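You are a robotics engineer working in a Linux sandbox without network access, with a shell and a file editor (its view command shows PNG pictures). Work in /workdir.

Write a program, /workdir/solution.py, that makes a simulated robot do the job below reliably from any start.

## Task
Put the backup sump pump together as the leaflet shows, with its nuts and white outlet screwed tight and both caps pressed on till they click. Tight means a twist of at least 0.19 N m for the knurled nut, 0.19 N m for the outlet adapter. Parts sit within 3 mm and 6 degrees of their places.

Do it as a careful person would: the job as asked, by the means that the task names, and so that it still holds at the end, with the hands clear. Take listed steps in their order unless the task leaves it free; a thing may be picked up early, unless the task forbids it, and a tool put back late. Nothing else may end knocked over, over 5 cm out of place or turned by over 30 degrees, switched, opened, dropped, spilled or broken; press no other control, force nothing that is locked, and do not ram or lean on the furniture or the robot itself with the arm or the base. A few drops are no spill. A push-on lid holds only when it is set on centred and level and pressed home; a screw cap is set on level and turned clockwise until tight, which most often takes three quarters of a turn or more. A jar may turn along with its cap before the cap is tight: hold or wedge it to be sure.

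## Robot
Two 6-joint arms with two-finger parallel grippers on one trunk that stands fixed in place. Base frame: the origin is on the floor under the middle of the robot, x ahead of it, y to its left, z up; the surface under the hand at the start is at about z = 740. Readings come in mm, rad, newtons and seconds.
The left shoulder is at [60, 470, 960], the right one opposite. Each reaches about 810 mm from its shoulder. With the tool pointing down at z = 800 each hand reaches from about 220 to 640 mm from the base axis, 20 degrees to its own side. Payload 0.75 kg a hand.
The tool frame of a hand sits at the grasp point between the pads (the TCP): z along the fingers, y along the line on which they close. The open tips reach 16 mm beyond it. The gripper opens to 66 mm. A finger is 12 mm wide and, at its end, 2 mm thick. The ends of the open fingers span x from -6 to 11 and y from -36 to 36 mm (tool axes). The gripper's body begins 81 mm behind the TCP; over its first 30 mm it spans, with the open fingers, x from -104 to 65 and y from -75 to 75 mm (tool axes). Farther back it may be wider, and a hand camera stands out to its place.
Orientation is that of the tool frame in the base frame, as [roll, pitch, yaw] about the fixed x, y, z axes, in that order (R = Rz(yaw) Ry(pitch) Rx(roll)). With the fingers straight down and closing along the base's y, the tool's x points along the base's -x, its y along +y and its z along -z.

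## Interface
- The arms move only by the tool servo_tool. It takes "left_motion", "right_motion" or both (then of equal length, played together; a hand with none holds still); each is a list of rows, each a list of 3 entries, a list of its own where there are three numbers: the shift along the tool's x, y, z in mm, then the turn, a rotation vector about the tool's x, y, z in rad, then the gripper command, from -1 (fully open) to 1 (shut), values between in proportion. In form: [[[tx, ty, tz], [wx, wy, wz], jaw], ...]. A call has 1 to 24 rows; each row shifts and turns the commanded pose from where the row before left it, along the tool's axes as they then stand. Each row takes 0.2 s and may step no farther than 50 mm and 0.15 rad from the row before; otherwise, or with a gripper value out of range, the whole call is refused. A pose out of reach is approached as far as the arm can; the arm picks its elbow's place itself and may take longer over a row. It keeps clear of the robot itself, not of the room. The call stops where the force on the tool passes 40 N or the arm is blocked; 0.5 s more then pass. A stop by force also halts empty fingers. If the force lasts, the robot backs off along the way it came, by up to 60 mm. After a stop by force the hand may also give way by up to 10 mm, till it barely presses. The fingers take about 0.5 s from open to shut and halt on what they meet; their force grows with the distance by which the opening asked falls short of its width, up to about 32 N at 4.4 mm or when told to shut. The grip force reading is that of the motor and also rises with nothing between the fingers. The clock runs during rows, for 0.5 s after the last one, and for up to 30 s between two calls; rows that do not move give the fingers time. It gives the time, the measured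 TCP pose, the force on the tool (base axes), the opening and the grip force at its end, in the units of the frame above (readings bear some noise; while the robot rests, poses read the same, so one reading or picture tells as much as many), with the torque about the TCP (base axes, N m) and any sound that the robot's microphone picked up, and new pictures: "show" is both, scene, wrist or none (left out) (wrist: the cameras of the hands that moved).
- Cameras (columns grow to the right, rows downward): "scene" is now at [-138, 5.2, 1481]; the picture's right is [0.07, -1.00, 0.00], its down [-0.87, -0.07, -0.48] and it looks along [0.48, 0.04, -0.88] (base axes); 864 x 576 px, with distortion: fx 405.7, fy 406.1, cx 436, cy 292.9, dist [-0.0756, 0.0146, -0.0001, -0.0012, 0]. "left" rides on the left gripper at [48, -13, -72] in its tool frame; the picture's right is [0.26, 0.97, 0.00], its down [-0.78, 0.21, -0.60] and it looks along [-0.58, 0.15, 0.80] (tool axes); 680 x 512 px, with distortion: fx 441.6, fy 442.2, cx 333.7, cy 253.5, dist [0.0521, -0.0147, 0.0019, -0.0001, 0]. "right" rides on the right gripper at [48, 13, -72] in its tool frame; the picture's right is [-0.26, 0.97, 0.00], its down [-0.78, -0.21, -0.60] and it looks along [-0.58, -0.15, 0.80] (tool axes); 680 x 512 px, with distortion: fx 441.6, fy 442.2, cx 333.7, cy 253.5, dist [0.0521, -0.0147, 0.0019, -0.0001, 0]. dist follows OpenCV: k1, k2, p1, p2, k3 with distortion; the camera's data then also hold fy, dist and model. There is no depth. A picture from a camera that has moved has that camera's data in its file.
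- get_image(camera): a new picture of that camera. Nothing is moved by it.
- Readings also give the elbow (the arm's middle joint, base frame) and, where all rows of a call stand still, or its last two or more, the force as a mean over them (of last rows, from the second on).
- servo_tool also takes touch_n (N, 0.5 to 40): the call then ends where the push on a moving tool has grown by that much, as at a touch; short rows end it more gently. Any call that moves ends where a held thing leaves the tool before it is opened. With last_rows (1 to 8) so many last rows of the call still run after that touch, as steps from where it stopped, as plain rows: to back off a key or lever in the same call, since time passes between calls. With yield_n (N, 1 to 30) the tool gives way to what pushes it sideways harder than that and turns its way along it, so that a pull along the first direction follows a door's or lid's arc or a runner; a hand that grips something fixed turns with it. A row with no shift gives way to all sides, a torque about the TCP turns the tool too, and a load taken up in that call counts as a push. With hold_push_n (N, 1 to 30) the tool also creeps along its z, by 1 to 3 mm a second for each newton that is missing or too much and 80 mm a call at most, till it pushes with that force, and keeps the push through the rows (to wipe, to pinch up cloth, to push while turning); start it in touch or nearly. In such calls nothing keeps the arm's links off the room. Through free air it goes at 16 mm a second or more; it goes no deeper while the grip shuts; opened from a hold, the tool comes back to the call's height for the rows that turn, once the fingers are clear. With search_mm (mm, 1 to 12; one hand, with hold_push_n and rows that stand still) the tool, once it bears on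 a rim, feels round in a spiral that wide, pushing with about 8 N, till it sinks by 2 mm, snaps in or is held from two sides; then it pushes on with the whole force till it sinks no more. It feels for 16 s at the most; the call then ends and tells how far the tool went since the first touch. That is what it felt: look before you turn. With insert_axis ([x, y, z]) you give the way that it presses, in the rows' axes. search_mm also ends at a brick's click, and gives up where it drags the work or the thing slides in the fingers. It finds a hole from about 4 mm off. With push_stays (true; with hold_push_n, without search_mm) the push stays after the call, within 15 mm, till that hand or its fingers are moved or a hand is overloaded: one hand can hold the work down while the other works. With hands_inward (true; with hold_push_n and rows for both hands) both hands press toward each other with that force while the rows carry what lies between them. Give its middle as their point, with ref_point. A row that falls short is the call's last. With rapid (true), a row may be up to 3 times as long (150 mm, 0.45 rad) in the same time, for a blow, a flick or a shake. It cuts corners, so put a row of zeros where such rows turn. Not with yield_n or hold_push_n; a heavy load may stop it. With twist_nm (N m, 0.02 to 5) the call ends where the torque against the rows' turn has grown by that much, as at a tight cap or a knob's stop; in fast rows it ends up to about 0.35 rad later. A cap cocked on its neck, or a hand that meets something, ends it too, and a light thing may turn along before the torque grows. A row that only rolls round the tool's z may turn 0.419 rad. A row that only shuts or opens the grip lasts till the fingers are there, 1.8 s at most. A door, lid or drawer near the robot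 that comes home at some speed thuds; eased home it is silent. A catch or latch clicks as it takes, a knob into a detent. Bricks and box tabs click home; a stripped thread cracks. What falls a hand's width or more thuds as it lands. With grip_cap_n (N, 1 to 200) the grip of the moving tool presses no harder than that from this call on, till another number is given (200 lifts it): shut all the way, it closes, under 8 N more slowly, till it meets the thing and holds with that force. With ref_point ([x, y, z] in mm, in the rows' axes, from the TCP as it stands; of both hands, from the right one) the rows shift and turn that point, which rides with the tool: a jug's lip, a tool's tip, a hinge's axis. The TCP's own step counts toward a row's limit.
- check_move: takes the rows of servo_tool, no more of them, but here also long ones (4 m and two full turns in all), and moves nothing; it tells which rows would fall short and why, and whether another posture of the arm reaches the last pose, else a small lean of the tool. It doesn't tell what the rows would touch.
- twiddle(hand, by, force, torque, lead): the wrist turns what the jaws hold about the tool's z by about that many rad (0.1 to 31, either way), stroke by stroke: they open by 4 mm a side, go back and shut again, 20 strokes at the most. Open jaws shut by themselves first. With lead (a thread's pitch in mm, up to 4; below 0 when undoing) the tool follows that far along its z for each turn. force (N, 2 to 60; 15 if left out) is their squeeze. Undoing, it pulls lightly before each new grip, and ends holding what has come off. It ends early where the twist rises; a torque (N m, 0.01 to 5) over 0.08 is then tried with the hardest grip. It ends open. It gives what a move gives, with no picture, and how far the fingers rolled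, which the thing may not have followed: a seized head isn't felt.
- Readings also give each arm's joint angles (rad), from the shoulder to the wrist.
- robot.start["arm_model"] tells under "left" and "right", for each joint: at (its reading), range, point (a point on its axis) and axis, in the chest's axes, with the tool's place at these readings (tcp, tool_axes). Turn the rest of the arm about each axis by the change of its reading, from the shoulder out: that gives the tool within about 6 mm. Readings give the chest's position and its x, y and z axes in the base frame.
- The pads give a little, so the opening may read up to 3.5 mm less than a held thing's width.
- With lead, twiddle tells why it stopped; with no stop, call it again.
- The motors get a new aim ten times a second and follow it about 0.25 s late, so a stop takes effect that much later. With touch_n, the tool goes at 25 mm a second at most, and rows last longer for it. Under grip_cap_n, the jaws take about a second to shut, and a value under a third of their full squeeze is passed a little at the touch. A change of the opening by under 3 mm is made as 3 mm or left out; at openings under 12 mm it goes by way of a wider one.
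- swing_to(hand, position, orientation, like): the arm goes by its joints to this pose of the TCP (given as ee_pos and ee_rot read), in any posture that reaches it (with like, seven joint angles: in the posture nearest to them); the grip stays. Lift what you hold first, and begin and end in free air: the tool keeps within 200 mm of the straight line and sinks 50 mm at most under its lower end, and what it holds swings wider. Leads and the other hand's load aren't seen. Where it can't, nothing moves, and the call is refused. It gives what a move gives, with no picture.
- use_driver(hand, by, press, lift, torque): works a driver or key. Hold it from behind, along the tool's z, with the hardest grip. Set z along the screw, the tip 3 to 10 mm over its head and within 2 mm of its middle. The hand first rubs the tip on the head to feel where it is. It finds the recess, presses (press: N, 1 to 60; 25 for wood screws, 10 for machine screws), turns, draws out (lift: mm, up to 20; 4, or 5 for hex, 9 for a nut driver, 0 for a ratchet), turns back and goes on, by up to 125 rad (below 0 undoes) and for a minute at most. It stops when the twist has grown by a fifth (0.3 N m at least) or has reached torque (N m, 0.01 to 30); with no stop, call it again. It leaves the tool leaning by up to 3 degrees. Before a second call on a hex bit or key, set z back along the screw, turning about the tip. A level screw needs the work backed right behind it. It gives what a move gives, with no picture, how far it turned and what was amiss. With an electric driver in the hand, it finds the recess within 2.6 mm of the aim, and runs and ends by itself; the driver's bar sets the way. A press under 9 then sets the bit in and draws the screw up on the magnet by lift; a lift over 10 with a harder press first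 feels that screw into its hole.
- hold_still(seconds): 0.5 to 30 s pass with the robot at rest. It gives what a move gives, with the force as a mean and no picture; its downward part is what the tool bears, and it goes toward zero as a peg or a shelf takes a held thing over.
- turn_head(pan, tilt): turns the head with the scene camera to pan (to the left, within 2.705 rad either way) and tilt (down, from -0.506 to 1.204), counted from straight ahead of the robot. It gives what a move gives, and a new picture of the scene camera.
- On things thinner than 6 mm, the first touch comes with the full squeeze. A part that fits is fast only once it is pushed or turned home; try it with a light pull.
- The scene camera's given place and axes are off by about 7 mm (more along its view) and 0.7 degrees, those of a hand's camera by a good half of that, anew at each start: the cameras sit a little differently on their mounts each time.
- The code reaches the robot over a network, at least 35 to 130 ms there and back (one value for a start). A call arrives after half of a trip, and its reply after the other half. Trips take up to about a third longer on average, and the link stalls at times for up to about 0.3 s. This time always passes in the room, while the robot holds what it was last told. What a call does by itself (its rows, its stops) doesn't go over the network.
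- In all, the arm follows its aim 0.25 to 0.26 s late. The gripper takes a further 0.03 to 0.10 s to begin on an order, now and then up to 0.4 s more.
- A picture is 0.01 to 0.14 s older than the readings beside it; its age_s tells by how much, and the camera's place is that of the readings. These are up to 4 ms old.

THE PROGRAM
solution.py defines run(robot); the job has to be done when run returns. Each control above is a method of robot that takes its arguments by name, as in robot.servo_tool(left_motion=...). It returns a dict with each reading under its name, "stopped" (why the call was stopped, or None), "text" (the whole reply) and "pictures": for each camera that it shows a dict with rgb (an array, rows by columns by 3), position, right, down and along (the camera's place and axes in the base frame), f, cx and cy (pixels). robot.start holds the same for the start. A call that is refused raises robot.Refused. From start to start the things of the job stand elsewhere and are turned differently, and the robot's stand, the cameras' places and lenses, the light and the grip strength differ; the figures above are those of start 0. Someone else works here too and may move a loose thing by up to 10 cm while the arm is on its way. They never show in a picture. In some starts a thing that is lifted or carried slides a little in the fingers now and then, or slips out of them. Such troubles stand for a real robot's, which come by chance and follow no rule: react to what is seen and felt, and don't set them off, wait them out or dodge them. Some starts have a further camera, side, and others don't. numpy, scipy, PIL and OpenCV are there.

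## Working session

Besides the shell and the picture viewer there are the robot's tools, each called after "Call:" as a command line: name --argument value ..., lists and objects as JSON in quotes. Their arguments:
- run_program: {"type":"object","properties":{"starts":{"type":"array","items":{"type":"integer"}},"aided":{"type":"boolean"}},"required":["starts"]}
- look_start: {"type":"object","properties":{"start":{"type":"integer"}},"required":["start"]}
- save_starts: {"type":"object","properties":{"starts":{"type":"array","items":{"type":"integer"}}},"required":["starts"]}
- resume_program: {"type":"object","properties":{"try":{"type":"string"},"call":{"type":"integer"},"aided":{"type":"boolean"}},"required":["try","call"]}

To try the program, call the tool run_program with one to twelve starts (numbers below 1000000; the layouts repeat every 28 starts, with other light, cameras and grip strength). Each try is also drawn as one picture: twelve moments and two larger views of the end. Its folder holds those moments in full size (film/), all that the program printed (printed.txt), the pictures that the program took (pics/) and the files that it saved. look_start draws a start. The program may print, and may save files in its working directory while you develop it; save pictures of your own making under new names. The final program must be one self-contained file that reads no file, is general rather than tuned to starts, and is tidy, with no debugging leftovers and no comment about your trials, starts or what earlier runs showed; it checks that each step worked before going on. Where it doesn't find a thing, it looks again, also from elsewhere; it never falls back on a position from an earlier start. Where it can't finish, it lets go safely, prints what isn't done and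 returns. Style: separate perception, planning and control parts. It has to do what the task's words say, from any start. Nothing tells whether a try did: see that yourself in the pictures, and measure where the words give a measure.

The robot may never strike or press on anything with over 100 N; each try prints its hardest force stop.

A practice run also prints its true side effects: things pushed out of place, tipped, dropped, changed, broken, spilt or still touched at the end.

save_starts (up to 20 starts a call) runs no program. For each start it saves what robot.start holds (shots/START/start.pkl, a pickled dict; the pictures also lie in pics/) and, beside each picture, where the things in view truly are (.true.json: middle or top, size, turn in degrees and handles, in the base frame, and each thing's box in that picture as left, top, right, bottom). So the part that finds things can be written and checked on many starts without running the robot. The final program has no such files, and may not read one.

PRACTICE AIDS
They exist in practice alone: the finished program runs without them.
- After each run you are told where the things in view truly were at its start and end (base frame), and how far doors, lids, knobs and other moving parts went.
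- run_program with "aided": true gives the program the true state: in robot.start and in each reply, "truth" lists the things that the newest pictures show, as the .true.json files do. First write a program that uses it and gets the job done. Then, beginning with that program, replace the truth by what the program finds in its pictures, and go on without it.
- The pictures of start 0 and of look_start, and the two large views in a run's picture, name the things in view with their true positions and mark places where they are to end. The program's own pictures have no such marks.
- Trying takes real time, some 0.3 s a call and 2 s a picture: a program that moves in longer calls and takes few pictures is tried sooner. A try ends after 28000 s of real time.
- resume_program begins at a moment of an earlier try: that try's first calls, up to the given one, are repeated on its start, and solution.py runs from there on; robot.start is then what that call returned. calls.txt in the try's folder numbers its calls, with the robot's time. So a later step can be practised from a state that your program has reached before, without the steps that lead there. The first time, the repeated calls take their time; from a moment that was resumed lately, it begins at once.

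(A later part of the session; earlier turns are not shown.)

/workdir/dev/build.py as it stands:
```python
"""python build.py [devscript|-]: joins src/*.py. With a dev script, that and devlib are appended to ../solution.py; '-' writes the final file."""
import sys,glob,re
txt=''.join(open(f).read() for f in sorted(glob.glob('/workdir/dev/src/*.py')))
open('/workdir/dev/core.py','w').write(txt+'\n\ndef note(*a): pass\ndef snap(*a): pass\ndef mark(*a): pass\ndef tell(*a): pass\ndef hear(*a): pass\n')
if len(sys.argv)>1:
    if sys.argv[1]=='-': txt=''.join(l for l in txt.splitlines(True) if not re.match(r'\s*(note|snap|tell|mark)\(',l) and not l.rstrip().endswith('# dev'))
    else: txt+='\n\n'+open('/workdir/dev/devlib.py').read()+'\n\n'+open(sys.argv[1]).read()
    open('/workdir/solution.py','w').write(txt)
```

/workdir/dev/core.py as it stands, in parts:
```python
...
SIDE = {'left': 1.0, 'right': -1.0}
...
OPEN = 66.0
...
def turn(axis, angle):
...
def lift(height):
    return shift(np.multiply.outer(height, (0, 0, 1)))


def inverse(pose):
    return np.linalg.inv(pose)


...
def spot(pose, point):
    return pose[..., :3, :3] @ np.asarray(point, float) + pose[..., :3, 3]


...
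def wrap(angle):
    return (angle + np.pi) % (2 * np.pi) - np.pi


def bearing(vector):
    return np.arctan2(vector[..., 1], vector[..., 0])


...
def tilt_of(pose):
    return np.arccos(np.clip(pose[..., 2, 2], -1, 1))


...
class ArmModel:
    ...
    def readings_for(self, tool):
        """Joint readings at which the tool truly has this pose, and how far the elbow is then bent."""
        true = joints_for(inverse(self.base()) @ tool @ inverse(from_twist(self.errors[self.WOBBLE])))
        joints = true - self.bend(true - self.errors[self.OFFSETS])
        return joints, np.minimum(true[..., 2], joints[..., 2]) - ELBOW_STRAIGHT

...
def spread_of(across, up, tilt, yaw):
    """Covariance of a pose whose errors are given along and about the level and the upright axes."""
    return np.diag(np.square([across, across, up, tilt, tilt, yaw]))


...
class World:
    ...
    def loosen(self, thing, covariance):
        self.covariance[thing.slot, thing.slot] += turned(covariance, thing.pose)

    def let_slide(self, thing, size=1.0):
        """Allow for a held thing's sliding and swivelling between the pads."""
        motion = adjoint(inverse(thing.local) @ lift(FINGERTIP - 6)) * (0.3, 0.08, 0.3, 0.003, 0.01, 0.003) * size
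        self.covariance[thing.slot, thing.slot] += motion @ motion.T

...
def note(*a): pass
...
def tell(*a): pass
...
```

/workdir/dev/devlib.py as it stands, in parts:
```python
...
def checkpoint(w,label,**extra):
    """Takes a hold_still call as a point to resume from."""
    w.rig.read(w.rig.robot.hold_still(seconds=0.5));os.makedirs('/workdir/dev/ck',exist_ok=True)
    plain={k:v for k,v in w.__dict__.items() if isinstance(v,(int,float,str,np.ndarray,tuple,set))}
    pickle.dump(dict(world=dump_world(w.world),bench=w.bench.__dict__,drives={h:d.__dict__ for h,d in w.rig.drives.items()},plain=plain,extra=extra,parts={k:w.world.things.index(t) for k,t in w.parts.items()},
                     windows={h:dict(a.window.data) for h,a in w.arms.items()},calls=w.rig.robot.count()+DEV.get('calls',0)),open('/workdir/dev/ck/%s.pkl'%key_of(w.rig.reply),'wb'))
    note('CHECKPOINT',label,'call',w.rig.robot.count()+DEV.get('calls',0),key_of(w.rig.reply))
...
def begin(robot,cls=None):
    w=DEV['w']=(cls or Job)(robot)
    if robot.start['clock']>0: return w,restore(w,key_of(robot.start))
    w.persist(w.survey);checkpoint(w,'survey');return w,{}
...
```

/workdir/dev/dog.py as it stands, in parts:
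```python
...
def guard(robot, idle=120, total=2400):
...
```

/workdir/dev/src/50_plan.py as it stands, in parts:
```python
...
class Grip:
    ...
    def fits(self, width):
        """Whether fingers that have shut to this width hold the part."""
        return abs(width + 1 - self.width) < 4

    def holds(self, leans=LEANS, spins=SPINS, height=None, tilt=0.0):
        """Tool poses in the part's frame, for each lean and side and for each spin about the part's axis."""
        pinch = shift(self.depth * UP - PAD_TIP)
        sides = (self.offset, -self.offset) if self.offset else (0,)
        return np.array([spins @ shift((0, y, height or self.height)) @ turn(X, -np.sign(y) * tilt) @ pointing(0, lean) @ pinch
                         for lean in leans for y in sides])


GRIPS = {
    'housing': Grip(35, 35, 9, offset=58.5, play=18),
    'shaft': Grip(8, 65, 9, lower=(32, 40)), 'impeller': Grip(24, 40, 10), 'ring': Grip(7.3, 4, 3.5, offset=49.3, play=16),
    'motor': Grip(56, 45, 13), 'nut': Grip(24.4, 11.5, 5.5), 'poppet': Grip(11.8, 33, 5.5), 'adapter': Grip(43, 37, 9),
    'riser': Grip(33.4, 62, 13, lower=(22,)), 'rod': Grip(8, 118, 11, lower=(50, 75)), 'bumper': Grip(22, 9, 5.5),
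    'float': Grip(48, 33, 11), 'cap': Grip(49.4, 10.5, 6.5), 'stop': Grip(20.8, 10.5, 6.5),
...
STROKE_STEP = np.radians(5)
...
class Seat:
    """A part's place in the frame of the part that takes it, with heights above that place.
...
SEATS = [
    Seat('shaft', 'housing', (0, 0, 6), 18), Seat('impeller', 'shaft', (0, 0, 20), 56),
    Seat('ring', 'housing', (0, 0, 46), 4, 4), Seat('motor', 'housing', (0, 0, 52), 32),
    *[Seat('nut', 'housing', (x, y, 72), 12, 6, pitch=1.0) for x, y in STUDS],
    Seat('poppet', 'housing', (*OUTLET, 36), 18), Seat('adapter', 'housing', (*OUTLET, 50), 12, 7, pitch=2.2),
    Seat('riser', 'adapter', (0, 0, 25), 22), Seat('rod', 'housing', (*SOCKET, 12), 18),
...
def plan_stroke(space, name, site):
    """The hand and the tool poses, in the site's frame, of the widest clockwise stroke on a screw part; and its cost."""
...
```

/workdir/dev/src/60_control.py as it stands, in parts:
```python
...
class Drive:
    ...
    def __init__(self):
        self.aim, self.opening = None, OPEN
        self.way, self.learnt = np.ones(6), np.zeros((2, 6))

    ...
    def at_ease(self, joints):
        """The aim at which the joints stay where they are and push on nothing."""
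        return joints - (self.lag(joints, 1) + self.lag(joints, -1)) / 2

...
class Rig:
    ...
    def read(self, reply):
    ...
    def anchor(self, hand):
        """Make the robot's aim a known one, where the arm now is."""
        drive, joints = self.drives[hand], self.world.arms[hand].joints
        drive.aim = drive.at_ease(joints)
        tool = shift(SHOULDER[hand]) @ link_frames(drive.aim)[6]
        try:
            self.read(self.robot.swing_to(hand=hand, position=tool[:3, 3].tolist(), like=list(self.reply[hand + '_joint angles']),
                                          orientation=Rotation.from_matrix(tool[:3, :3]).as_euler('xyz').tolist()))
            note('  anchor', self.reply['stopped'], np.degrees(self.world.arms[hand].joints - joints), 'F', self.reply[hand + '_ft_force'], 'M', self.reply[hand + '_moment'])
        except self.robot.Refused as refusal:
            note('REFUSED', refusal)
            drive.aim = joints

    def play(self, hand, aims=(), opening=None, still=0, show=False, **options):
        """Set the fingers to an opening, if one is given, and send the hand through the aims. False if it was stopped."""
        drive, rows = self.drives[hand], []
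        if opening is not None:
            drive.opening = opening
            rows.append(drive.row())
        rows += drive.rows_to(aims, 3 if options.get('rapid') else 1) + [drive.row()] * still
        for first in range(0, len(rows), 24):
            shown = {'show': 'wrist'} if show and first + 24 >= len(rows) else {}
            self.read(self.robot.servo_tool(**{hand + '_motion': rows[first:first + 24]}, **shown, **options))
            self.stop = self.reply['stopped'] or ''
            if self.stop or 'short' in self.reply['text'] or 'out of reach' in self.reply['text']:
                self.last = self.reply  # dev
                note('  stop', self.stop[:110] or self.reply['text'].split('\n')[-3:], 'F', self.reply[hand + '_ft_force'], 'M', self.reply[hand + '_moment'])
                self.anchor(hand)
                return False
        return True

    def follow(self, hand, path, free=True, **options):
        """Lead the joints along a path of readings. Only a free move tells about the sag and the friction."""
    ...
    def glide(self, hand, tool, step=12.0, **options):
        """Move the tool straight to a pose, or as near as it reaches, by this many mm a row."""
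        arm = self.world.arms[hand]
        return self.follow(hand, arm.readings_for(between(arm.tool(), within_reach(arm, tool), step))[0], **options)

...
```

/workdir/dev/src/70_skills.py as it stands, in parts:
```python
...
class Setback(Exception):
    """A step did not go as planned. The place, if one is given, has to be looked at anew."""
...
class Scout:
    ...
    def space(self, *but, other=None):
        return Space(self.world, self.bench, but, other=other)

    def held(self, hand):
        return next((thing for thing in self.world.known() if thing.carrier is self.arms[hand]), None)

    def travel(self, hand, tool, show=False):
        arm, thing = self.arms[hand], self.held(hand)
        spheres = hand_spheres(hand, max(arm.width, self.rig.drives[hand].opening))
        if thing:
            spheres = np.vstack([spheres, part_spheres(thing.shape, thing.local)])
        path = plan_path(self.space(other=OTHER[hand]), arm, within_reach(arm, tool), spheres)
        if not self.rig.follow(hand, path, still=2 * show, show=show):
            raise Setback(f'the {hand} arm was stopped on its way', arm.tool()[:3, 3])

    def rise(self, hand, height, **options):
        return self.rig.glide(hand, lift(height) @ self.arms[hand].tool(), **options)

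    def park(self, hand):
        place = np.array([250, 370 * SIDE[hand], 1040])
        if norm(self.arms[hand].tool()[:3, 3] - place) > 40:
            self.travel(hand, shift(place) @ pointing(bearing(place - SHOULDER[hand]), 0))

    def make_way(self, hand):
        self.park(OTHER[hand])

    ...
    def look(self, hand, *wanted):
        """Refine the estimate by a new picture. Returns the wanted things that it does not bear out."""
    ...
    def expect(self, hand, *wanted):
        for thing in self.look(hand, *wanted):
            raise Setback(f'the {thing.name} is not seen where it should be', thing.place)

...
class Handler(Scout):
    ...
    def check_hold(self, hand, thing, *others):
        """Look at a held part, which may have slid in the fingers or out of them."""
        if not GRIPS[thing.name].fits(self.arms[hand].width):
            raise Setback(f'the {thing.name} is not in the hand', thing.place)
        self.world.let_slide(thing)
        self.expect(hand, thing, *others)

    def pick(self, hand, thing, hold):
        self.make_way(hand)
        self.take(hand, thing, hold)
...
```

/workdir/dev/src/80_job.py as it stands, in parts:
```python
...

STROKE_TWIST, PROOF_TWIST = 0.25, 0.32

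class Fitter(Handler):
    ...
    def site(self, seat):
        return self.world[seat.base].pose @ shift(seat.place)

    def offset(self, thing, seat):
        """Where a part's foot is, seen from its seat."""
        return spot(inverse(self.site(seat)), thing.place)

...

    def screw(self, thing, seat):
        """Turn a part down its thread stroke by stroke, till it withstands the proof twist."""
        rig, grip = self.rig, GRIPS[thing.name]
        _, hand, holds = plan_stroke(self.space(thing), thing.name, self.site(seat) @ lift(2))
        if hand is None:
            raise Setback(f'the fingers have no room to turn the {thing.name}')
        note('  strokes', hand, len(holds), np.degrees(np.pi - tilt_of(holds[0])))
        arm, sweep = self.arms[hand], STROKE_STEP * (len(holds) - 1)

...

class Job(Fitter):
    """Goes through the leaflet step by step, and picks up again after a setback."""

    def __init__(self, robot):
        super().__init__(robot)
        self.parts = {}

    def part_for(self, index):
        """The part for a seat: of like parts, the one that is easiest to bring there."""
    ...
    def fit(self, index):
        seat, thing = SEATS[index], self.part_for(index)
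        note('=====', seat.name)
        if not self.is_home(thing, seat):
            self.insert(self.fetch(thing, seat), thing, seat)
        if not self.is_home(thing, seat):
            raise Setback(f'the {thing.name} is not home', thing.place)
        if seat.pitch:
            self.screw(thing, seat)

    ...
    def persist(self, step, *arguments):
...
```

```bash
cd /workdir/dev; python - <<'EOF'
import re
def sub(f,a,b):
    s=open(f).read(); assert s.count(a)==1,(f,a,s.count(a)); open(f,'w').write(s.replace(a,b))
sub('src/60_control.py',"self.aim, self.opening = None, OPEN\n","self.aim, self.opening, self.adrift = None, OPEN, True\n")
sub('src/60_control.py',"""                self.anchor(hand)
                return False""","""                self.anchor(hand)
                drive.adrift = True
                return False""")
sub('src/60_control.py',"        drive.aim = drive.at_ease(joints)\n        tool =","        drive.aim, drive.adrift = drive.at_ease(joints), False\n        tool =")
sub('src/70_skills.py',"""        arm, thing = self.arms[hand], self.held(hand)
        spheres""","""        arm, thing = self.arms[hand], self.held(hand)
        if self.rig.drives[hand].adrift:
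            self.rig.anchor(hand)
        spheres""")
sub('src/70_skills.py',"""        self.world.let_slide(thing)
        self.expect(hand, thing, *others)
""","""        self.world.let_slide(thing)
        for unseen in self.look(hand, thing, *others):
            if unseen is thing or unseen.misses:
                raise Setback(f'the {unseen.name} is not seen where it should be', unseen.place)
""")
sub('src/50_plan.py',"Seat('impeller', 'shaft', (0, 0, 20), 56)","Seat('impeller', 'shaft', (0, 0, 18), 58)")
s=open('src/80_job.py').read()
i=s.index('    def screw(self');j=s.index('class Job(')
s=s[:i]+'''    def run_down(self, thing, seat):
        """Turn a part down its thread stroke by stroke, till it resists."""
        turner = Turner(self, thing, seat)
        for count in range(60):
            fast = turner.height() > 1.5 * seat.pitch
            stopped = turner.stroke(turner.sweep, 0.42 if fast else 0.14, RUNNING_TWIST if fast else SNUG_TWIST)
            turner.go_back(look=stopped or count % 4 == 3)
            if stopped and turner.height() < 2:
                return self.rise(turner.hand, 35)
        raise Setback(f'the {thing.name} does not screw down', thing.place)


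class Turner:
    """A hand that has been brought round a screw part, to turn it in strokes."""

    def __init__(self, fitter, thing, seat):
        self.fitter, self.rig, self.thing, self.seat, self.grip = fitter, fitter.rig, thing, seat, GRIPS[thing.name]
        _, self.hand, holds = plan_stroke(fitter.space(thing), thing.name, fitter.site(seat) @ lift(2))
        if self.hand is None:
            raise Setback(f'the fingers have no room to turn the {thing.name}')
        note('  strokes', self.hand, len(holds), np.degrees(np.pi - tilt_of(holds[0])))
        self.arm, self.hold, self.sweep = fitter.arms[self.hand], holds[0], STROKE_STEP * (len(holds) - 1)
        self.top_speed = 0.42 if tilt_of(self.hold) > 3.1 else 0.2
        fitter.make_way(self.hand)
        self.rig.drives[self.hand].opening = self.grip.width + 8
        fitter.travel(self.hand, lift(30) @ self.tool(0.0), show=True)
        fitter.expect(self.hand, thing)
        self.rig.glide(self.hand, self.tool(0.0), 6, still=1, show=True)
        fitter.expect(self.hand, thing)

    def height(self):
        return np.clip(self.fitter.offset(self.thing, self.seat)[2], 0, self.seat.entry)

    def tool(self, angles):
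        return self.fitter.site(self.seat) @ lift(self.height()) @ turn(Z, -angles) @ self.hold

    def angle(self):
        """How far along the stroke the hand is."""
        return self.sweep / 2 - wrap(bearing((inverse(self.tool(self.sweep / 2) @ inverse(self.hold)) @ self.arm.tool() @ inverse(self.hold))[:3, 0]))

    def turn_to(self, end, step, **options):
        start, step = self.angle(), min(step, self.top_speed)
        path = self.arm.readings_for(self.tool(np.linspace(start, end, int(np.ceil(abs(end - start) / step)) + 1)))[0]
        return self.rig.follow(self.hand, path, rapid=step > 0.145, **options)

    def stroke(self, end, step, twist):
        """Shut the fingers and turn them clockwise. True if the part resisted with that twist."""
        thing, start = self.thing, self.height()
        self.turn_to(end, step, free=False, opening=0, twist_nm=twist)
        stop = self.rig.stop
        note('  stroke', 'h', start, 'angle', np.degrees(self.angle()), 'w', self.arm.width, 'M', self.rig.reply[self.hand + '_moment'], 'F', self.rig.reply[self.hand + '_ft_force'], 'off', spot(inverse(self.fitter.site(self.seat)) @ self.arm.tool(), (1.5, 0, 16 - self.grip.depth)))
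        if not self.grip.fits(self.arm.width) or stop and 'torque' not in stop:
            raise Setback(f'the fingers lost the {thing.name} while turning it', thing.place)
        drop = np.clip(self.seat.pitch * self.angle() / (2 * np.pi), 0, start)
        thing.local = lift(-drop) @ thing.local
        self.fitter.world.loosen(thing, spread_of(0.02, 0.15 + drop, 0.002, 0))
        return bool(stop)

    def go_back(self, look):
        self.turn_to(0.0, self.top_speed, opening=self.grip.width + 8, show=look)
        if look:
            self.fitter.expect(self.hand, self.thing)
            tell(self.fitter, self.thing.name, 'motor')


'''+s[j:]
s=s.replace("STROKE_TWIST, PROOF_TWIST = 0.25, 0.32","RUNNING_TWIST, SNUG_TWIST, TIGHT_TWIST = 0.2, 0.11, 0.22").replace("self.screw(thing, seat)","self.run_down(thing, seat)")
open('src/80_job.py','w').write(s)
EOF
cat > y3.py <<'EOF'
def run(robot):
    robot=guard(robot,total=3300)
    w,extra=begin(robot)
    for k in range(extra.get('k',0),7):
        w.persist(w.fit,k);checkpoint(w,SEATS[k].name,k=k+1)
    for rnd in range(2):
      for k in (4,5,6):
        t=Turner(w,w.parts[k],SEATS[k]);h=t.hand;rig=w.rig;note('== nut',k);tell(w,'nut','motor')
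        for rep in range(2):
            rig.play(h,opening=0,still=2);note('  shut M',rig.reply[h+'_moment'],'F',rig.reply[h+'_ft_force'],rig.reply[h+'_finger_force'])
            for a in (3,6,10,15,21):
                t.turn_to(np.radians(a),0.06,free=False)
                d=rig.drives[h];note('  turn',a,np.degrees(t.angle()),'lag6 %.2f'%np.degrees(d.aim-t.arm.joints)[5],'M',rig.reply[h+'_moment'],'F',rig.reply[h+'_ft_force'],'w',t.arm.width,'off',spot(inverse(w.site(t.seat))@t.arm.tool(),(1.5,0,10.5)))
            t.go_back(True)
        w.rise(h,35)
    for h in SIDE: w.park(h)
    note('== end')
EOF
python build.py y3.py; cat dog.py
```

```text
"""Development watchdog: ends a try that computes too long between two calls, or lasts too long in all."""
import threading, time, os, sys, traceback, signal
def guard(robot, idle=120, total=2400):
    state={'t':time.time(),'t0':time.time(),'busy':False,'n':0}
    main=threading.current_thread().ident
    class Proxy:
        def count(s): return state['n']
        def __getattr__(s,n):
            a=getattr(robot,n)
            if n in('start','Refused'): return a
            def f(*x,**k):
                state['busy']=True; state['n']+=1
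                try: return a(*x,**k)
                finally: state['t']=time.time(); state['busy']=False
            return f
    def watch():
        while True:
            threading.Event().wait(2)
            now=time.time()
            if (not state['busy'] and now-state['t']>idle) or now-state['t0']>total:
                print('WATCHDOG',now-state['t'],now-state['t0'])
                print(''.join(traceback.format_stack(sys._current_frames()[main]))); sys.stdout.flush()
                os._exit(3)
    threading.Thread(target=watch,daemon=True).start()
    return Proxy()
```

Call:
resume_program --try "032_start3" --call 123 --aided true

```text
start 3: the program crashed; ended at 1251 s after 303 calls; force stops 0; side effects: standby nut is still touched; picture: runs/036_start3/film.png
truly, at the start (base frame, mm): pump housing middle [414.0, 80.0, 782.0], turned -94.0 degrees; impeller shaft middle [540.0, -95.0, 782.0], turned -90.0 degrees; impeller middle [380.0, 580.0, 766.0], turned 141.0 degrees; seal ring middle [328.0, 386.0, 755.0], turned -86.0 degrees; pump motor middle [487.0, 347.0, 776.0], turned 168.0 degrees; check poppet middle [587.0, -158.0, 759.0], turned -55.0 degrees; riser pipe middle [303.0, -105.0, 780.0], turned 96.0 degrees; float rod middle [540.0, -215.0, 811.0], turned -90.0 degrees; float bumper middle [344.0, -283.0, 747.0], turned 70.0 degrees; float middle [643.0, -269.0, 765.0], turned 157.0 degrees; knurled nut middle [291.0, 170.0, 748.0], turned -72.0 degrees; knurled nut middle [449.0, -136.0, 748.0], turned -175.0 degrees; knurled nut middle [532.0, 209.0, 748.0], turned -113.0 degrees; terminal cap middle [603.0, 490.0, 750.0], turned -108.0 degrees; outlet adapter middle [347.0, -176.0, 763.0], turned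 -57.0 degrees; float stop middle [238.0, 66.0, 749.0], turned 77.0 degrees
truly, at the end (base frame, mm): pump housing middle [411.0, 81.0, 782.0], turned -95.0 degrees; impeller shaft middle [412.0, 87.0, 784.0], turned -126.0 degrees; impeller middle [412.0, 87.0, 790.0], turned 79.0 degrees; seal ring middle [412.0, 86.0, 789.0], turned -82.0 degrees; pump motor middle [422.0, 86.0, 828.0], turned -95.0 degrees; check poppet middle [587.0, -158.0, 759.0], turned -55.0 degrees; riser pipe middle [303.0, -105.0, 780.0], turned 96.0 degrees; float rod middle [540.0, -215.0, 811.0], turned -90.0 degrees; float bumper middle [344.0, -283.0, 747.0], turned 70.0 degrees; float middle [643.0, -269.0, 765.0], turned 157.0 degrees; knurled nut middle [385.0, 145.0, 820.0], turned -69.0 degrees; knurled nut middle [375.0, 34.0, 820.0], turned 146.0 degrees; knurled nut middle [476.0, 81.0, 820.0], turned 175.0 degrees; terminal cap middle [603.0, 490.0, 750.0], turned -108.0 degrees; outlet adapter middle [347.0, -176.0, 763.0], turned -57.0 degrees; float stop middle [238.0, 66.0, 749.0], turned 77.0 degrees
Traceback (most recent call last):
  File "solution.py", line 2270, in run
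    w.persist(w.fit,k);checkpoint(w,SEATS[k].name,k=k+1)
    ~~~~~~~~~^^^^^^^^^
  File "solution.py", line 2175, in persist
    raise setback
  File "solution.py", line 2171, in persist
    return step(*arguments)
  File "solution.py", line 2149, in fit
    self.run_down(thing, seat)
    ~~~~~~~~~~~~~^^^^^^^^^^^^^
  File "solution.py", line 2060, in run_down
    stopped = turner.stroke(turner.sweep, 0.42 if fast else 0.14, RUNNING_TWIST if fast else SNUG_TWIST)
  File "solution.py", line 2107, in stroke
    raise Setback(f'the fingers lost the {thing.name} while turning it', thing.place)
<run_path>.Setback: the fingers lost the nut while turning it
```

```bash
cd /workdir; W=200 dev/lg 036_start3 | grep -v -E ' pic |settle|  at |pump housing| leg ' | cut -c1-190 | head -230
```

```text
 343.1 [real 216] ===== nut
 344.5   anchor None [ 0.   0.  -0.1  0.  -0.   0. ] F [5.2, -5.2, 0.4] M [0.02, -0.03, -0.02]
 354.9   shut nut 23.8 29.0
 356.7   in hand [-0.7  0.2  0.3  0.3  1.4  0.2]
 368.0   lowered 4 [ 0.4 -0.2  4.8 -0.3 -0.8 -0.1] [-1.0, 0.9, 6.4]
 368.0    TRUE knurled nut in housing [-0.5 63.7 78. ] foot [818.0, 835.0] tilt 0 yaw -120.0
 370.5   rests [-0.1 -0.   5.6 -0.1 -0.6 -0. ]
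 370.5    TRUE knurled nut in housing [-0.5 63.7 78. ] foot [818.0, 835.0] tilt 0 yaw -120.0
 370.5   strokes left 29 0.0
 384.7   stroke h 5.21 angle 139.65 w 23.8 M [-0.06, 0.01, 0.06] F [-4.8, 4.0, 1.9] off [-0.1  0.  16.5]
 389.9   stroke h 4.82 angle 139.54 w 23.8 M [0.18, 0.22, 0.07] F [8.0, -6.3, 10.5] off [-0.3  0.1 17.6]
 394.7   stroke h 4.43 angle 139.5 w 23.3 M [-0.03, 0.02, 0.02] F [-0.7, 0.7, 6.1] off [-0.1 -0.1 17.5]
 400.8   stroke h 4.04 angle 139.44 w 23.8 M [0.21, 0.08, 0.06] F [11.0, -10.0, 7.4] off [ 0.4  0.5 14. ]
 403.4    TRUE pump motor in housing [-0.7 -0.6 52. ] foot [792.0, 865.0] tilt 0 yaw -94.0
 403.4    TRUE knurled nut in housing [-0.5 63.7 76. ] foot [816.0, 833.0] tilt 0 yaw 42.0
 406.8   stroke h 4.55 angle 139.7 w 23.5 M [0.03, 0.29, -0.01] F [15.9, -13.0, -4.1] off [ 0.2  0.6 15. ]
 412.7   stroke h 4.17 angle 139.36 w 23.5 M [0.0, -0.2, 0.02] F [3.7, -3.6, 7.7] off [-0.4  0.1 16. ]
 417.7   stroke h 3.78 angle 139.33 w 24.0 M [-0.14, -0.18, 0.06] F [-0.3, -0.3, 4.6] off [-0.   0.2 14.6]
 422.6   stroke h 3.39 angle 139.31 w 23.3 M [0.07, -0.12, 0.0] F [-2.1, 2.2, 2.9] off [-1.   0.1 14.3]
 425.2    TRUE pump motor in housing [-0.7 -0.6 52. ] foot [792.0, 865.0] tilt 0 yaw -94.0
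 425.2    TRUE knurled nut in housing [-0.5 63.7 75. ] foot [815.0, 832.0] tilt 0 yaw -151.0
 428.5   stroke h 3.1 angle 139.67 w 23.8 M [-0.17, -0.21, 0.05] F [2.4, -2.9, 3.2] off [-0.7 -0.  13.9]
 433.9   stroke h 2.71 angle 139.76 w 23.8 M [0.04, -0.09, 0.04] F [6.4, -5.6, 6.6] off [-0.2  0.  13.9]
 438.5   stroke h 2.32 angle 139.39 w 23.3 M [0.08, 0.19, 0.03] F [11.3, -9.7, 6.9] off [ 0.6  0.6 13.8]
 444.7   stroke h 1.93 angle 139.86 w 23.8 M [0.19, 0.07, 0.03] F [8.4, -7.7, 9.3] off [-0.5  0.  12.7]
 447.1    TRUE pump motor in housing [-0.7 -0.6 52. ] foot [792.0, 865.0] tilt 0 yaw -94.0
 447.1    TRUE knurled nut in housing [-0.5 63.7 73. ] foot [813.0, 830.0] tilt 0 yaw 10.0
 449.9   stroke h 2.14 angle 139.16 w 23.8 M [-0.07, -0.23, 0.02] F [5.1, -5.8, 5.2] off [-0.6  0.  12.1]
 455.1   stroke h 1.75 angle 139.34 w 23.3 M [0.18, -0.07, -0.02] F [6.2, -5.6, 6.8] off [-0.6 -0.1 13. ]
 464.1   stroke h 1.36 angle 139.49 w 23.8 M [-0.11, -0.09, 0.05] F [-4.0, 5.0, 3.5] off [-0.5 -0.2 12.6]
 473.0   stroke h 0.97 angle 138.14 w 23.3 M [0.18, 0.22, 0.25] F [5.9, -5.9, 7.9] off [-0.3  0.3 11.9]
 475.4    TRUE pump motor in housing [-0.8  0.4 52.5] foot [791.0, 867.0] tilt 1 yaw -94.0
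 475.4    TRUE knurled nut in housing [-0.5 63.7 72. ] foot [812.0, 829.0] tilt 0 yaw -177.0
 478.4   stop stopped in row 8 (left hand): the torque grew by the amount asked; the commanded pose is now the measured one F [-7.0, 5.8, 0.3] M [-0.16, -0.1, -0.1]
 479.2   anchor None [-0.   0.1 -0.2  0.   0.1 -0.2] F [9.3, -7.1, 1.2] M [0.19, -0.05, -0.02]
 479.2   stroke h 0.85 angle 37.18 w 23.3 M [0.19, -0.05, -0.02] F [9.3, -7.1, 1.2] off [-1.6  2.2 12.2]
 480.8    TRUE pump motor in housing [-0.8  0.4 52.5] foot [791.0, 867.0] tilt 1 yaw -94.0
 480.8    TRUE knurled nut in housing [-0.5 63.7 72. ] foot [812.0, 829.0] tilt 0 yaw 165.0
 483.5 [real 418] CHECKPOINT nut call 179 483.5_824_-3695
 483.5 [real 418] ===== nut
 484.7   anchor None [-0.1 -0.   0.3 -0.1 -0.4 -0. ] F [1.9, -1.2, -1.6] M [-0.05, -0.15, 0.01]
 498.4   shut nut 24.0 28.9
 500.2   in hand [ 0.3 -0.1  0.5 -0.4 -0.2  0.3]
 509.7   lowered 4 [ 0.1 -0.   5.   0.1  0.  -0.1] [0.8, -0.4, 8.3]
 509.7    TRUE knurled nut in housing [-55.9 -32.4  78. ] foot [818.0, 835.0] tilt 0 yaw -68.0
 509.7    TRUE knurled nut in housing [-0.5 63.7 72. ] foot [812.0, 829.0] tilt 0 yaw 165.0
 512.6   rests [-0.1 -0.1  5.1  0.5  0.1  0. ]
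 512.6    TRUE knurled nut in housing [-55.9 -32.4  78. ] foot [818.0, 835.0] tilt 0 yaw -68.0
 512.6    TRUE knurled nut in housing [-0.5 63.7 72. ] foot [812.0, 829.0] tilt 0 yaw 165.0
 512.6   strokes left 21 0.0
 521.1   stroke h 4.67 angle 99.07 w 23.8 M [0.06, 0.29, 0.06] F [5.4, -6.4, -1.5] off [ 0.4  0.1 17.1]
 525.3   stroke h 4.4 angle 99.18 w 23.8 M [0.02, 0.22, 0.04] F [10.1, -9.5, -6.3] off [ 0.3 -0.1 14.3]
 530.6   stroke h 4.12 angle 99.33 w 23.3 M [-0.01, 0.04, 0.05] F [5.5, -6.3, -4.6] off [-0.6  0.3 15.4]
 535.2   stroke h 3.85 angle 99.27 w 23.8 M [0.07, 0.37, 0.06] F [7.9, -4.9, -3.2] off [-0.5  0.6 14.9]
 537.2    TRUE pump motor in housing [-0.8  0.4 53.5] foot [791.0, 869.0] tilt 2 yaw -94.0
 537.2    TRUE knurled nut in housing [-55.9 -32.4  77. ] foot [817.0, 834.0] tilt 0 yaw -108.0
 537.2    TRUE knurled nut in housing [-0.5 63.7 72. ] foot [812.0, 829.0] tilt 0 yaw 165.0
 540.3   stroke h 4.9 angle 99.1 w 23.8 M [-0.06, 0.06, 0.05] F [7.7, -7.8, -8.8] off [ 0.2 -0.1 14.3]
 545.4   stroke h 4.62 angle 99.42 w 23.3 M [0.0, 0.12, 0.05] F [5.6, -4.3, -2.7] off [ 0.6  0.2 16.6]
 550.2   stroke h 4.35 angle 99.12 w 23.8 M [-0.04, 0.01, 0.03] F [4.3, -6.0, -3.1] off [ 0.6  0.1 16.7]
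 554.8   stroke h 4.07 angle 99.36 w 24.0 M [0.12, 0.14, -0.01] F [8.1, -8.4, -5.3] off [-0.9  0.6 14.1]
 557.0    TRUE pump motor in housing [-0.8  1.4 53.5] foot [791.0, 869.0] tilt 2 yaw -94.0
 557.0    TRUE knurled nut in housing [-55.9 -32.4  76. ] foot [816.0, 833.0] tilt 0 yaw -147.0
 557.0    TRUE knurled nut in housing [-0.5 63.7 72. ] foot [812.0, 829.0] tilt 0 yaw 165.0
 560.8   stroke h 4.23 angle 98.75 w 23.3 M [0.02, 0.27, 0.08] F [7.6, -8.4, -6.0] off [-0.2  0.4 15.2]
 565.0   stroke h 3.96 angle 99.04 w 23.8 M [0.12, 0.12, -0.01] F [7.2, -7.1, -3.6] off [-0.3  0.4 14.4]
 570.6   stroke h 3.68 angle 99.19 w 24.0 M [0.08, 0.04, 0.04] F [6.7, -5.7, -5.8] off [ 0.3  0.3 14.9]
 574.9   stroke h 3.4 angle 99.48 w 23.3 M [0.2, 0.15, -0.03] F [8.3, -8.4, -3.7] off [ 0.3  0.2 14.4]
 576.9    TRUE pump motor in housing [-0.8  0.4 53.5] foot [791.0, 868.0] tilt 2 yaw -94.0
 576.9    TRUE knurled nut in housing [-55.9 -32.4  75. ] foot [815.0, 832.0] tilt 0 yaw 174.0
 576.9    TRUE knurled nut in housing [-0.5 63.7 72. ] foot [812.0, 829.0] tilt 0 yaw 167.0
 579.9   stroke h 3.12 angle 98.81 w 23.5 M [-0.17, -0.08, 0.15] F [7.1, -6.4, -5.9] off [ 0.5  0.2 14.6]
 585.1   stroke h 2.84 angle 98.88 w 24.0 M [-0.09, 0.09, 0.12] F [5.4, -4.7, -3.1] off [-0.2  0.3 14.3]
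 589.5   stroke h 2.57 angle 99.2 w 23.5 M [0.12, 0.32, 0.07] F [7.8, -7.4, -2.7] off [-0.3  0.4 13.8]
 594.4   stroke h 2.29 angle 98.85 w 23.3 M [0.11, 0.38, 0.08] F [7.0, -7.5, -4.0] off [ 0.1  0.2 13.8]
 596.4    TRUE pump motor in housing [-0.8  0.4 52.5] foot [791.0, 867.0] tilt 1 yaw -94.0
 596.4    TRUE knurled nut in housing [-55.9 -32.4  73. ] foot [813.0, 830.0] tilt 0 yaw 140.0
 596.4    TRUE knurled nut in housing [-0.5 63.7 72. ] foot [812.0, 829.0] tilt 0 yaw 169.0
 599.0   stroke h 2.09 angle 98.54 w 23.3 M [0.03, 0.22, 0.04] F [10.6, -10.3, -5.4] off [-0.2  0.5 13.5]
 603.6   stroke h 1.82 angle 99.19 w 23.8 M [0.11, 0.19, 0.06] F [11.4, -10.6, -6.4] off [ 0.4  0.2 12.7]
 608.8   stroke h 1.54 angle 99.04 w 23.8 M [0.11, 0.18, 0.03] F [8.9, -7.0, -3.8] off [-0.8  0.7 13. ]
 614.8   stroke h 1.27 angle 98.64 w 23.3 M [0.16, 0.25, 0.14] F [6.9, -7.1, -2.1] off [-0.2  0.4 12.9]
 616.8    TRUE pump motor in housing [-0.7 -0.6 52. ] foot [792.0, 866.0] tilt 0 yaw -94.0
 616.8    TRUE knurled nut in housing [-55.9 -32.4  72. ] foot [812.0, 829.0] tilt 0 yaw 112.0
 616.8    TRUE knurled nut in housing [-0.5 63.7 72. ] foot [812.0, 829.0] tilt 0 yaw 171.0
 623.1   stroke h 0.48 angle 98.36 w 23.3 M [0.04, 0.08, 0.15] F [6.6, -6.7, -6.5] off [-0.7  0.5 11.4]
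 629.3   stroke h 0.2 angle 97.27 w 23.3 M [-0.02, -0.04, 0.34] F [7.7, -5.4, -7.0] off [-1.8  0.7 10.2]
 636.9   stroke h 0.0 angle 97.1 w 18.3 M [0.21, 0.28, 0.22] F [3.7, 3.1, -0.4] off [-11.6   3.7  12.3]
 636.9 SETBACK the fingers lost the nut while turning it
 639.7 search [] right 83.3 [ 415.7 -110.8  904.2]
 648.2   anchor None [-0.3 -0.   0.   0.2 -0.  -0.9] F [2.1, 1.6, 0.3] M [-0.14, 0.01, -0.01]
 655.6 search [] right 25.82 [323.6 -50.2 937.5]
 661.8 [real 653] ===== nut
 661.8   strokes left 21 0.0
 684.9   stroke h 0.07 angle 98.87 w 23.3 M [-0.14, -0.01, 0.22] F [7.3, -5.4, -5.0] off [ 0.2  0.2 10.2]
 691.1   stroke h 0.0 angle 97.43 w 18.3 M [0.12, 0.26, 0.25] F [2.6, 2.3, 0.4] off [-11.9   3.8  12.2]
 691.1 SETBACK the fingers lost the nut while turning it
 693.9 search [] right 83.32 [ 415.7 -110.8  904.2]
 708.6 search [] right 25.92 [323.6 -50.2 937.5]
 714.9 [real 699] ===== nut
 714.9   strokes left 21 0.0
 737.8   stroke h 0.0 angle 98.87 w 23.3 M [-0.07, -0.18, 0.16] F [4.9, -6.2, -5.0] off [0.3 0.2 9.9]
 744.3   stop stopped in row 15 (left hand): the held thing left the tool; the commanded pose is now the measured one F [-1.9, 0.9, -0.3] M [-0.01, -0.07, 0.03]
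 745.1   anchor None [ 0.   0.1 -0.7  0.1  0.8 -0.1] F [-5.3, 3.9, 0.1] M [-0.11, -0.14, 0.02]
 745.1   stroke h 0.0 angle 98.23 w 0.0 M [-0.11, -0.14, 0.02] F [-5.3, 3.9, 0.1] off [-18.    8.5  12.5]
 745.1 SETBACK the fingers lost the nut while turning it
 747.9 search [] right 83.27 [ 415.7 -110.8  904.2]
 748.8   anchor None [-0.  -0.  -0.   0.2 -0.   0. ] F [0.2, -0.7, 0.0] M [0.06, 0.05, -0.04]
 763.7 search [] right 25.68 [323.6 -50.2 937.5]
 769.8 [real 745] ===== nut
 769.8   strokes left 21 0.0
 792.7   stroke h 0.0 angle 98.88 w 23.3 M [0.12, 0.18, 0.16] F [7.6, -7.3, -4.4] off [ 0.6  0.  11.3]
 800.5   stop stopped in row 15 (left hand): the held thing left the tool; the commanded pose is now the measured one F [-0.9, 1.3, -0.3] M [-0.05, -0.09, 0.0]
 801.3   anchor None [ 0.1 -0.   0.  -0.1  0.   0.1] F [4.2, -4.4, -0.3] M [0.19, 0.12, -0.04]
 801.3   stroke h 0.0 angle 98.1 w 0.0 M [0.19, 0.12, -0.04] F [4.2, -4.4, -0.3] off [-18.4   7.6  10.1]
 801.3 SETBACK the fingers lost the nut while turning it
 804.6 search [] right 83.27 [ 415.7 -110.8  904.2]
 805.6   anchor None [-0.  -0.2  0.1 -0.1 -0.1 -0. ] F [-2.4, 0.8, -1.4] M [-0.13, -0.09, 0.0]
 820.2 search [] right 25.68 [323.6 -50.2 937.5]
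 826.5 [real 796] ===== nut
 826.5   strokes left 21 0.0
 849.5   stroke h 0.0 angle 98.9 w 23.3 M [-0.06, -0.13, 0.18] F [3.9, -3.9, -4.9] off [-0.1  0.3 11.4]
 853.3   stop stopped in row 5 (left hand): the torque grew by the amount asked; the commanded pose is now the measured one F [0.3, 0.6, 1.0] M [0.01, 0.13, -0.14]
 854.1   anchor None [ 0.   0.  -0.   0.  -0.  -0.2] F [1.4, -2.0, -1.5] M [0.15, 0.0, 0.0]
 854.1   stroke h 0.0 angle 11.4 w 23.3 M [0.15, 0.0, 0.0] F [1.4, -2.0, -1.5] off [-0.   0.3 11.4]
 855.5    TRUE pump motor in housing [-0.7 -0.6 52. ] foot [792.0, 865.0] tilt 0 yaw -94.0
 855.5    TRUE knurled nut in housing [-55.9 -32.4  72. ] foot [812.0, 829.0] tilt 0 yaw -68.0
 855.5    TRUE knurled nut in housing [-0.5 63.7 72. ] foot [812.0, 829.0] tilt 0 yaw 173.0
 858.2 [real 824] CHECKPOINT nut call 308 858.2_1418_-3707
 858.2 [real 824] ===== nut
 859.1   anchor None [ 0.  -0.1  0.1 -0.1 -0.1  0.1] F [0.6, -0.8, -0.3] M [0.05, 0.01, 0.0]
 881.0   shut nut 23.8 29.1
 882.7   in hand [ 0.1 -0.3  0.  -0.6  1.8  0.2]
 896.8   lowered 4 [ 0.3 -0.3  6.3 -0.7  0.2 -0.2] [-2.3, -2.6, 7.8]
 896.8    TRUE knurled nut in housing [-55.9 -32.4  72. ] foot [812.0, 829.0] tilt 0 yaw -68.0
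 896.8    TRUE knurled nut in housing [ 55.4 -32.6  78. ] foot [818.0, 835.0] tilt 0 yaw 159.0
 896.8    TRUE knurled nut in housing [-0.5 63.7 72. ] foot [812.0, 829.0] tilt 0 yaw 173.0
 899.4   rests [ 0.   0.   5.8 -0.9  0.2  0. ]
 899.4    TRUE knurled nut in housing [-55.9 -32.4  72. ] foot [812.0, 829.0] tilt 0 yaw -68.0
 899.4    TRUE knurled nut in housing [ 55.4 -32.6  78. ] foot [818.0, 835.0] tilt 0 yaw 159.0
 899.4    TRUE knurled nut in housing [-0.5 63.7 72. ] foot [812.0, 829.0] tilt 0 yaw 173.0
 899.4   strokes left 27 0.0
 925.2   stroke h 6.08 angle 129.3 w 23.3 M [0.2, 0.12, 0.01] F [11.4, -13.6, -5.4] off [-0.1  2.  17. ]
 931.1   stroke h 5.72 angle 129.46 w 24.0 M [-0.15, -0.09, 0.06] F [7.5, -8.0, -9.5] off [-0.1  1.  15.5]
 937.0   stroke h 5.36 angle 129.7 w 23.5 M [0.21, 0.1, 0.02] F [9.2, -12.3, -7.0] off [-0.3  0.1 15.5]
 942.4   stroke h 5.0 angle 129.35 w 23.3 M [-0.04, 0.0, 0.05] F [7.4, -11.1, -6.5] off [-0.4 -0.1 16.3]
 945.0    TRUE pump motor in housing [-0.7 -0.6 52. ] foot [792.0, 865.0] tilt 0 yaw -94.0
 945.0    TRUE knurled nut in housing [-55.9 -32.4  72. ] foot [812.0, 829.0] tilt 0 yaw -68.0
 945.0    TRUE knurled nut in housing [ 55.4 -32.6  76. ] foot [816.0, 833.0] tilt 0 yaw 4.0
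 945.0    TRUE knurled nut in housing [-0.5 63.7 72. ] foot [812.0, 829.0] tilt 0 yaw 173.0
 947.9   stroke h 4.56 angle 129.17 w 24.0 M [-0.04, -0.12, 0.02] F [6.2, -7.1, -8.5] off [-0.2  0.1 15.7]
 952.8   stroke h 4.2 angle 129.12 w 23.8 M [-0.21, -0.17, 0.05] F [4.6, -5.0, -9.8] off [-0.1  1.3 15.7]
 959.4   stroke h 3.84 angle 129.61 w 23.3 M [0.11, 0.1, 0.01] F [9.3, -12.7, -5.0] off [-0.3 -0.  14.9]
 965.2   stroke h 3.48 angle 129.36 w 23.8 M [-0.26, -0.05, 0.04] F [7.3, -9.3, -8.9] off [-0.2  0.5 14.8]
 967.6    TRUE pump motor in housing [-0.7 -0.6 52. ] foot [792.0, 865.0] tilt 0 yaw -94.0
 967.6    TRUE knurled nut in housing [-55.9 -32.4  72. ] foot [812.0, 829.0] tilt 0 yaw -68.0
 967.6    TRUE knurled nut in housing [ 55.4 -32.6  75. ] foot [815.0, 832.0] tilt 0 yaw -154.0
 967.6    TRUE knurled nut in housing [-0.5 63.7 72. ] foot [812.0, 829.0] tilt 0 yaw 174.0
 970.5   stroke h 3.13 angle 128.8 w 23.8 M [-0.2, -0.02, 0.05] F [6.2, -6.8, -8.0] off [-0.2  0.2 14.8]
 975.7   stroke h 2.77 angle 129.39 w 23.3 M [-0.03, 0.11, 0.0] F [9.2, -12.2, -5.2] off [-0.1 -0.9 14.6]
 981.0   stroke h 2.41 angle 129.85 w 23.8 M [0.0, 0.02, 0.02] F [10.7, -12.7, -5.9] off [-0.3  0.7 14.2]
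 985.6   stroke h 2.05 angle 129.5 w 23.8 M [0.22, 0.15, 0.04] F [11.1, -14.5, -6.1] off [-0.1  0.9 13.6]
 988.0    TRUE pump motor in housing [-0.7 -0.6 52. ] foot [792.0, 865.0] tilt 0 yaw -94.0
 988.0    TRUE knurled nut in housing [-55.9 -32.4  72. ] foot [812.0, 829.0] tilt 0 yaw -68.0
 988.0    TRUE knurled nut in housing [ 55.4 -32.6  74. ] foot [814.0, 831.0] tilt 0 yaw 48.0
 988.0    TRUE knurled nut in housing [-0.5 63.7 72. ] foot [812.0, 829.0] tilt 0 yaw 174.0
 991.0   stroke h 1.73 angle 128.75 w 23.3 M [0.2, 0.16, 0.05] F [10.7, -13.9, -6.1] off [-0.4 -0.3 13.3]
 998.8   stroke h 1.37 angle 129.73 w 23.5 M [-0.18, -0.17, 0.02] F [6.3, -8.1, -12.1] off [-0.1  0.4 12.8]
1006.2   stroke h 1.01 angle 129.6 w 24.0 M [0.26, 0.07, 0.03] F [12.6, -15.2, -7.0] off [-0.2  0.8 11.9]
1017.4   stroke h 0.65 angle 129.45 w 23.3 M [-0.28, 0.01, 0.08] F [7.6, -9.2, -6.4] off [-0.2 -0.5 12.4]
1019.6    TRUE pump motor in housing [-0.7 -0.6 52. ] foot [792.0, 865.0] tilt 0 yaw -94.0
1019.6    TRUE knurled nut in housing [-55.9 -32.4  72. ] foot [812.0, 829.0] tilt 0 yaw -68.0
1019.6    TRUE knurled nut in housing [ 55.4 -32.6  72. ] foot [812.0, 829.0] tilt 0 yaw -110.0
1019.6    TRUE knurled nut in housing [-0.5 63.7 72. ] foot [812.0, 829.0] tilt 0 yaw 174.0
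1026.7   stroke h 0.27 angle 128.9 w 23.5 M [0.15, 0.04, 0.11] F [9.6, -13.0, -5.3] off [-0.  -0.5 13.1]
1037.1   stroke h 0.0 angle 128.71 w 16.5 M [0.05, -0.03, 0.04] F [15.2, -16.1, -10.4] off [ 0.  10.8 15.4]
1037.1 SETBACK the fingers lost the nut while turning it
1039.9 search [] right 81.57 [ 445.6 -221.4  940.7]
1056.5 search [] right 27.28 [155.3 -19.8 947.1]
1067.2 [real 1124] ===== nut
1067.2   strokes left 27 0.0
1093.5   stop stopped in row 14 (left hand): the held thing left the tool; the commanded pose is now the measured one F [4.3, -6.9, 1.2] M [0.18, 0.12, -0.02]
1094.3   anchor None [-0.  -0.1 -0.5  0.1  0.2 -0.1] F [-6.1, 7.3, 0.4] M [-0.14, -0.07, 0.0]
1094.3   stroke h 0.03 angle 83.19 w 0.0 M [-0.14, -0.07, 0.0] F [-6.1, 7.3, 0.4] off [-12.1  13.   14.1]
1094.3 SETBACK the fingers lost the nut while turning it
1097.2 search [] right 81.62 [ 403.5 -191.   904.2]
1098.2   anchor None [ 0.  -0.  -0.5  0.   0.4  0. ] F [0.1, 0.4, -0.2] M [0.1, 0.16, -0.01]
1114.6 search [] right 29.14 [ 445.6 -221.4  940.7]
1120.0 [real 1171] ===== nut
1120.0   strokes left 27 0.0
1145.0   stop stopped in row 14 (left hand): the held thing left the tool; the commanded pose is now the measured one F [4.9, -5.5, 1.1] M [0.1, 0.13, -0.01]
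1145.8   anchor None [ 0.   0.  -0.1  0.   0.  -0.1] F [-0.3, -0.3, -1.2] M [0.12, 0.05, -0.02]
1145.8   stroke h 0.09 angle 83.0 w 0.0 M [0.12, 0.05, -0.02] F [-0.3, -0.3, -1.2] off [-9.7 13.  13.5]
1145.8 SETBACK the fingers lost the nut while turning it
1148.6 search [] right 81.57 [ 403.5 -191.   904.2]
1149.6   anchor None [ 0.1 -0.  -0.4 -0.1  0.2 -0. ] F [4.6, -5.9, 0.6] M [0.1, 0.12, -0.01]
1166.0 search [] right 29.11 [ 445.6 -221.4  940.7]
1171.3 [real 1214] ===== nut
1171.3   strokes left 27 0.0
1197.6   stop stopped in row 18 (left hand): the torque grew by the amount asked; the commanded pose is now the measured one F [6.8, -8.0, 4.8] M [0.44, 0.09, -0.36]
1198.4   anchor None [ 0.  -0.   0.1 -0.1 -0.  -0.4] F [-0.4, -1.2, -1.5] M [0.08, -0.08, 0.02]
1198.4   stroke h 0.11 angle 105.12 w 16.5 M [0.08, -0.08, 0.02] F [-0.4, -1.2, -1.5] off [-4.8 10.3 12.3]
1198.4 SETBACK the fingers lost the nut while turning it
1201.2 search [] right 81.59 [ 403.5 -191.   904.2]
1202.1   anchor None [-0.  -0.1  0.3  0.  -0.5 -0. ] F [6.3, -9.0, 0.7] M [0.15, 0.08, 0.01]
1218.5 lost poppet
1218.5 search ['poppet'] right 29.11 [ 445.6 -221.4  940.7]
1223.6 [real 1263] ===== nut
1223.6   strokes left 27 0.0
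1250.5   stroke h 0.12 angle 128.8 w 19.1 M [0.06, -0.09, 0.4] F [-17.1, 18.4, 12.6] off [ -1.2 -18.1   6. ]
1250.5 SETBACK the fingers lost the nut while turning it
```

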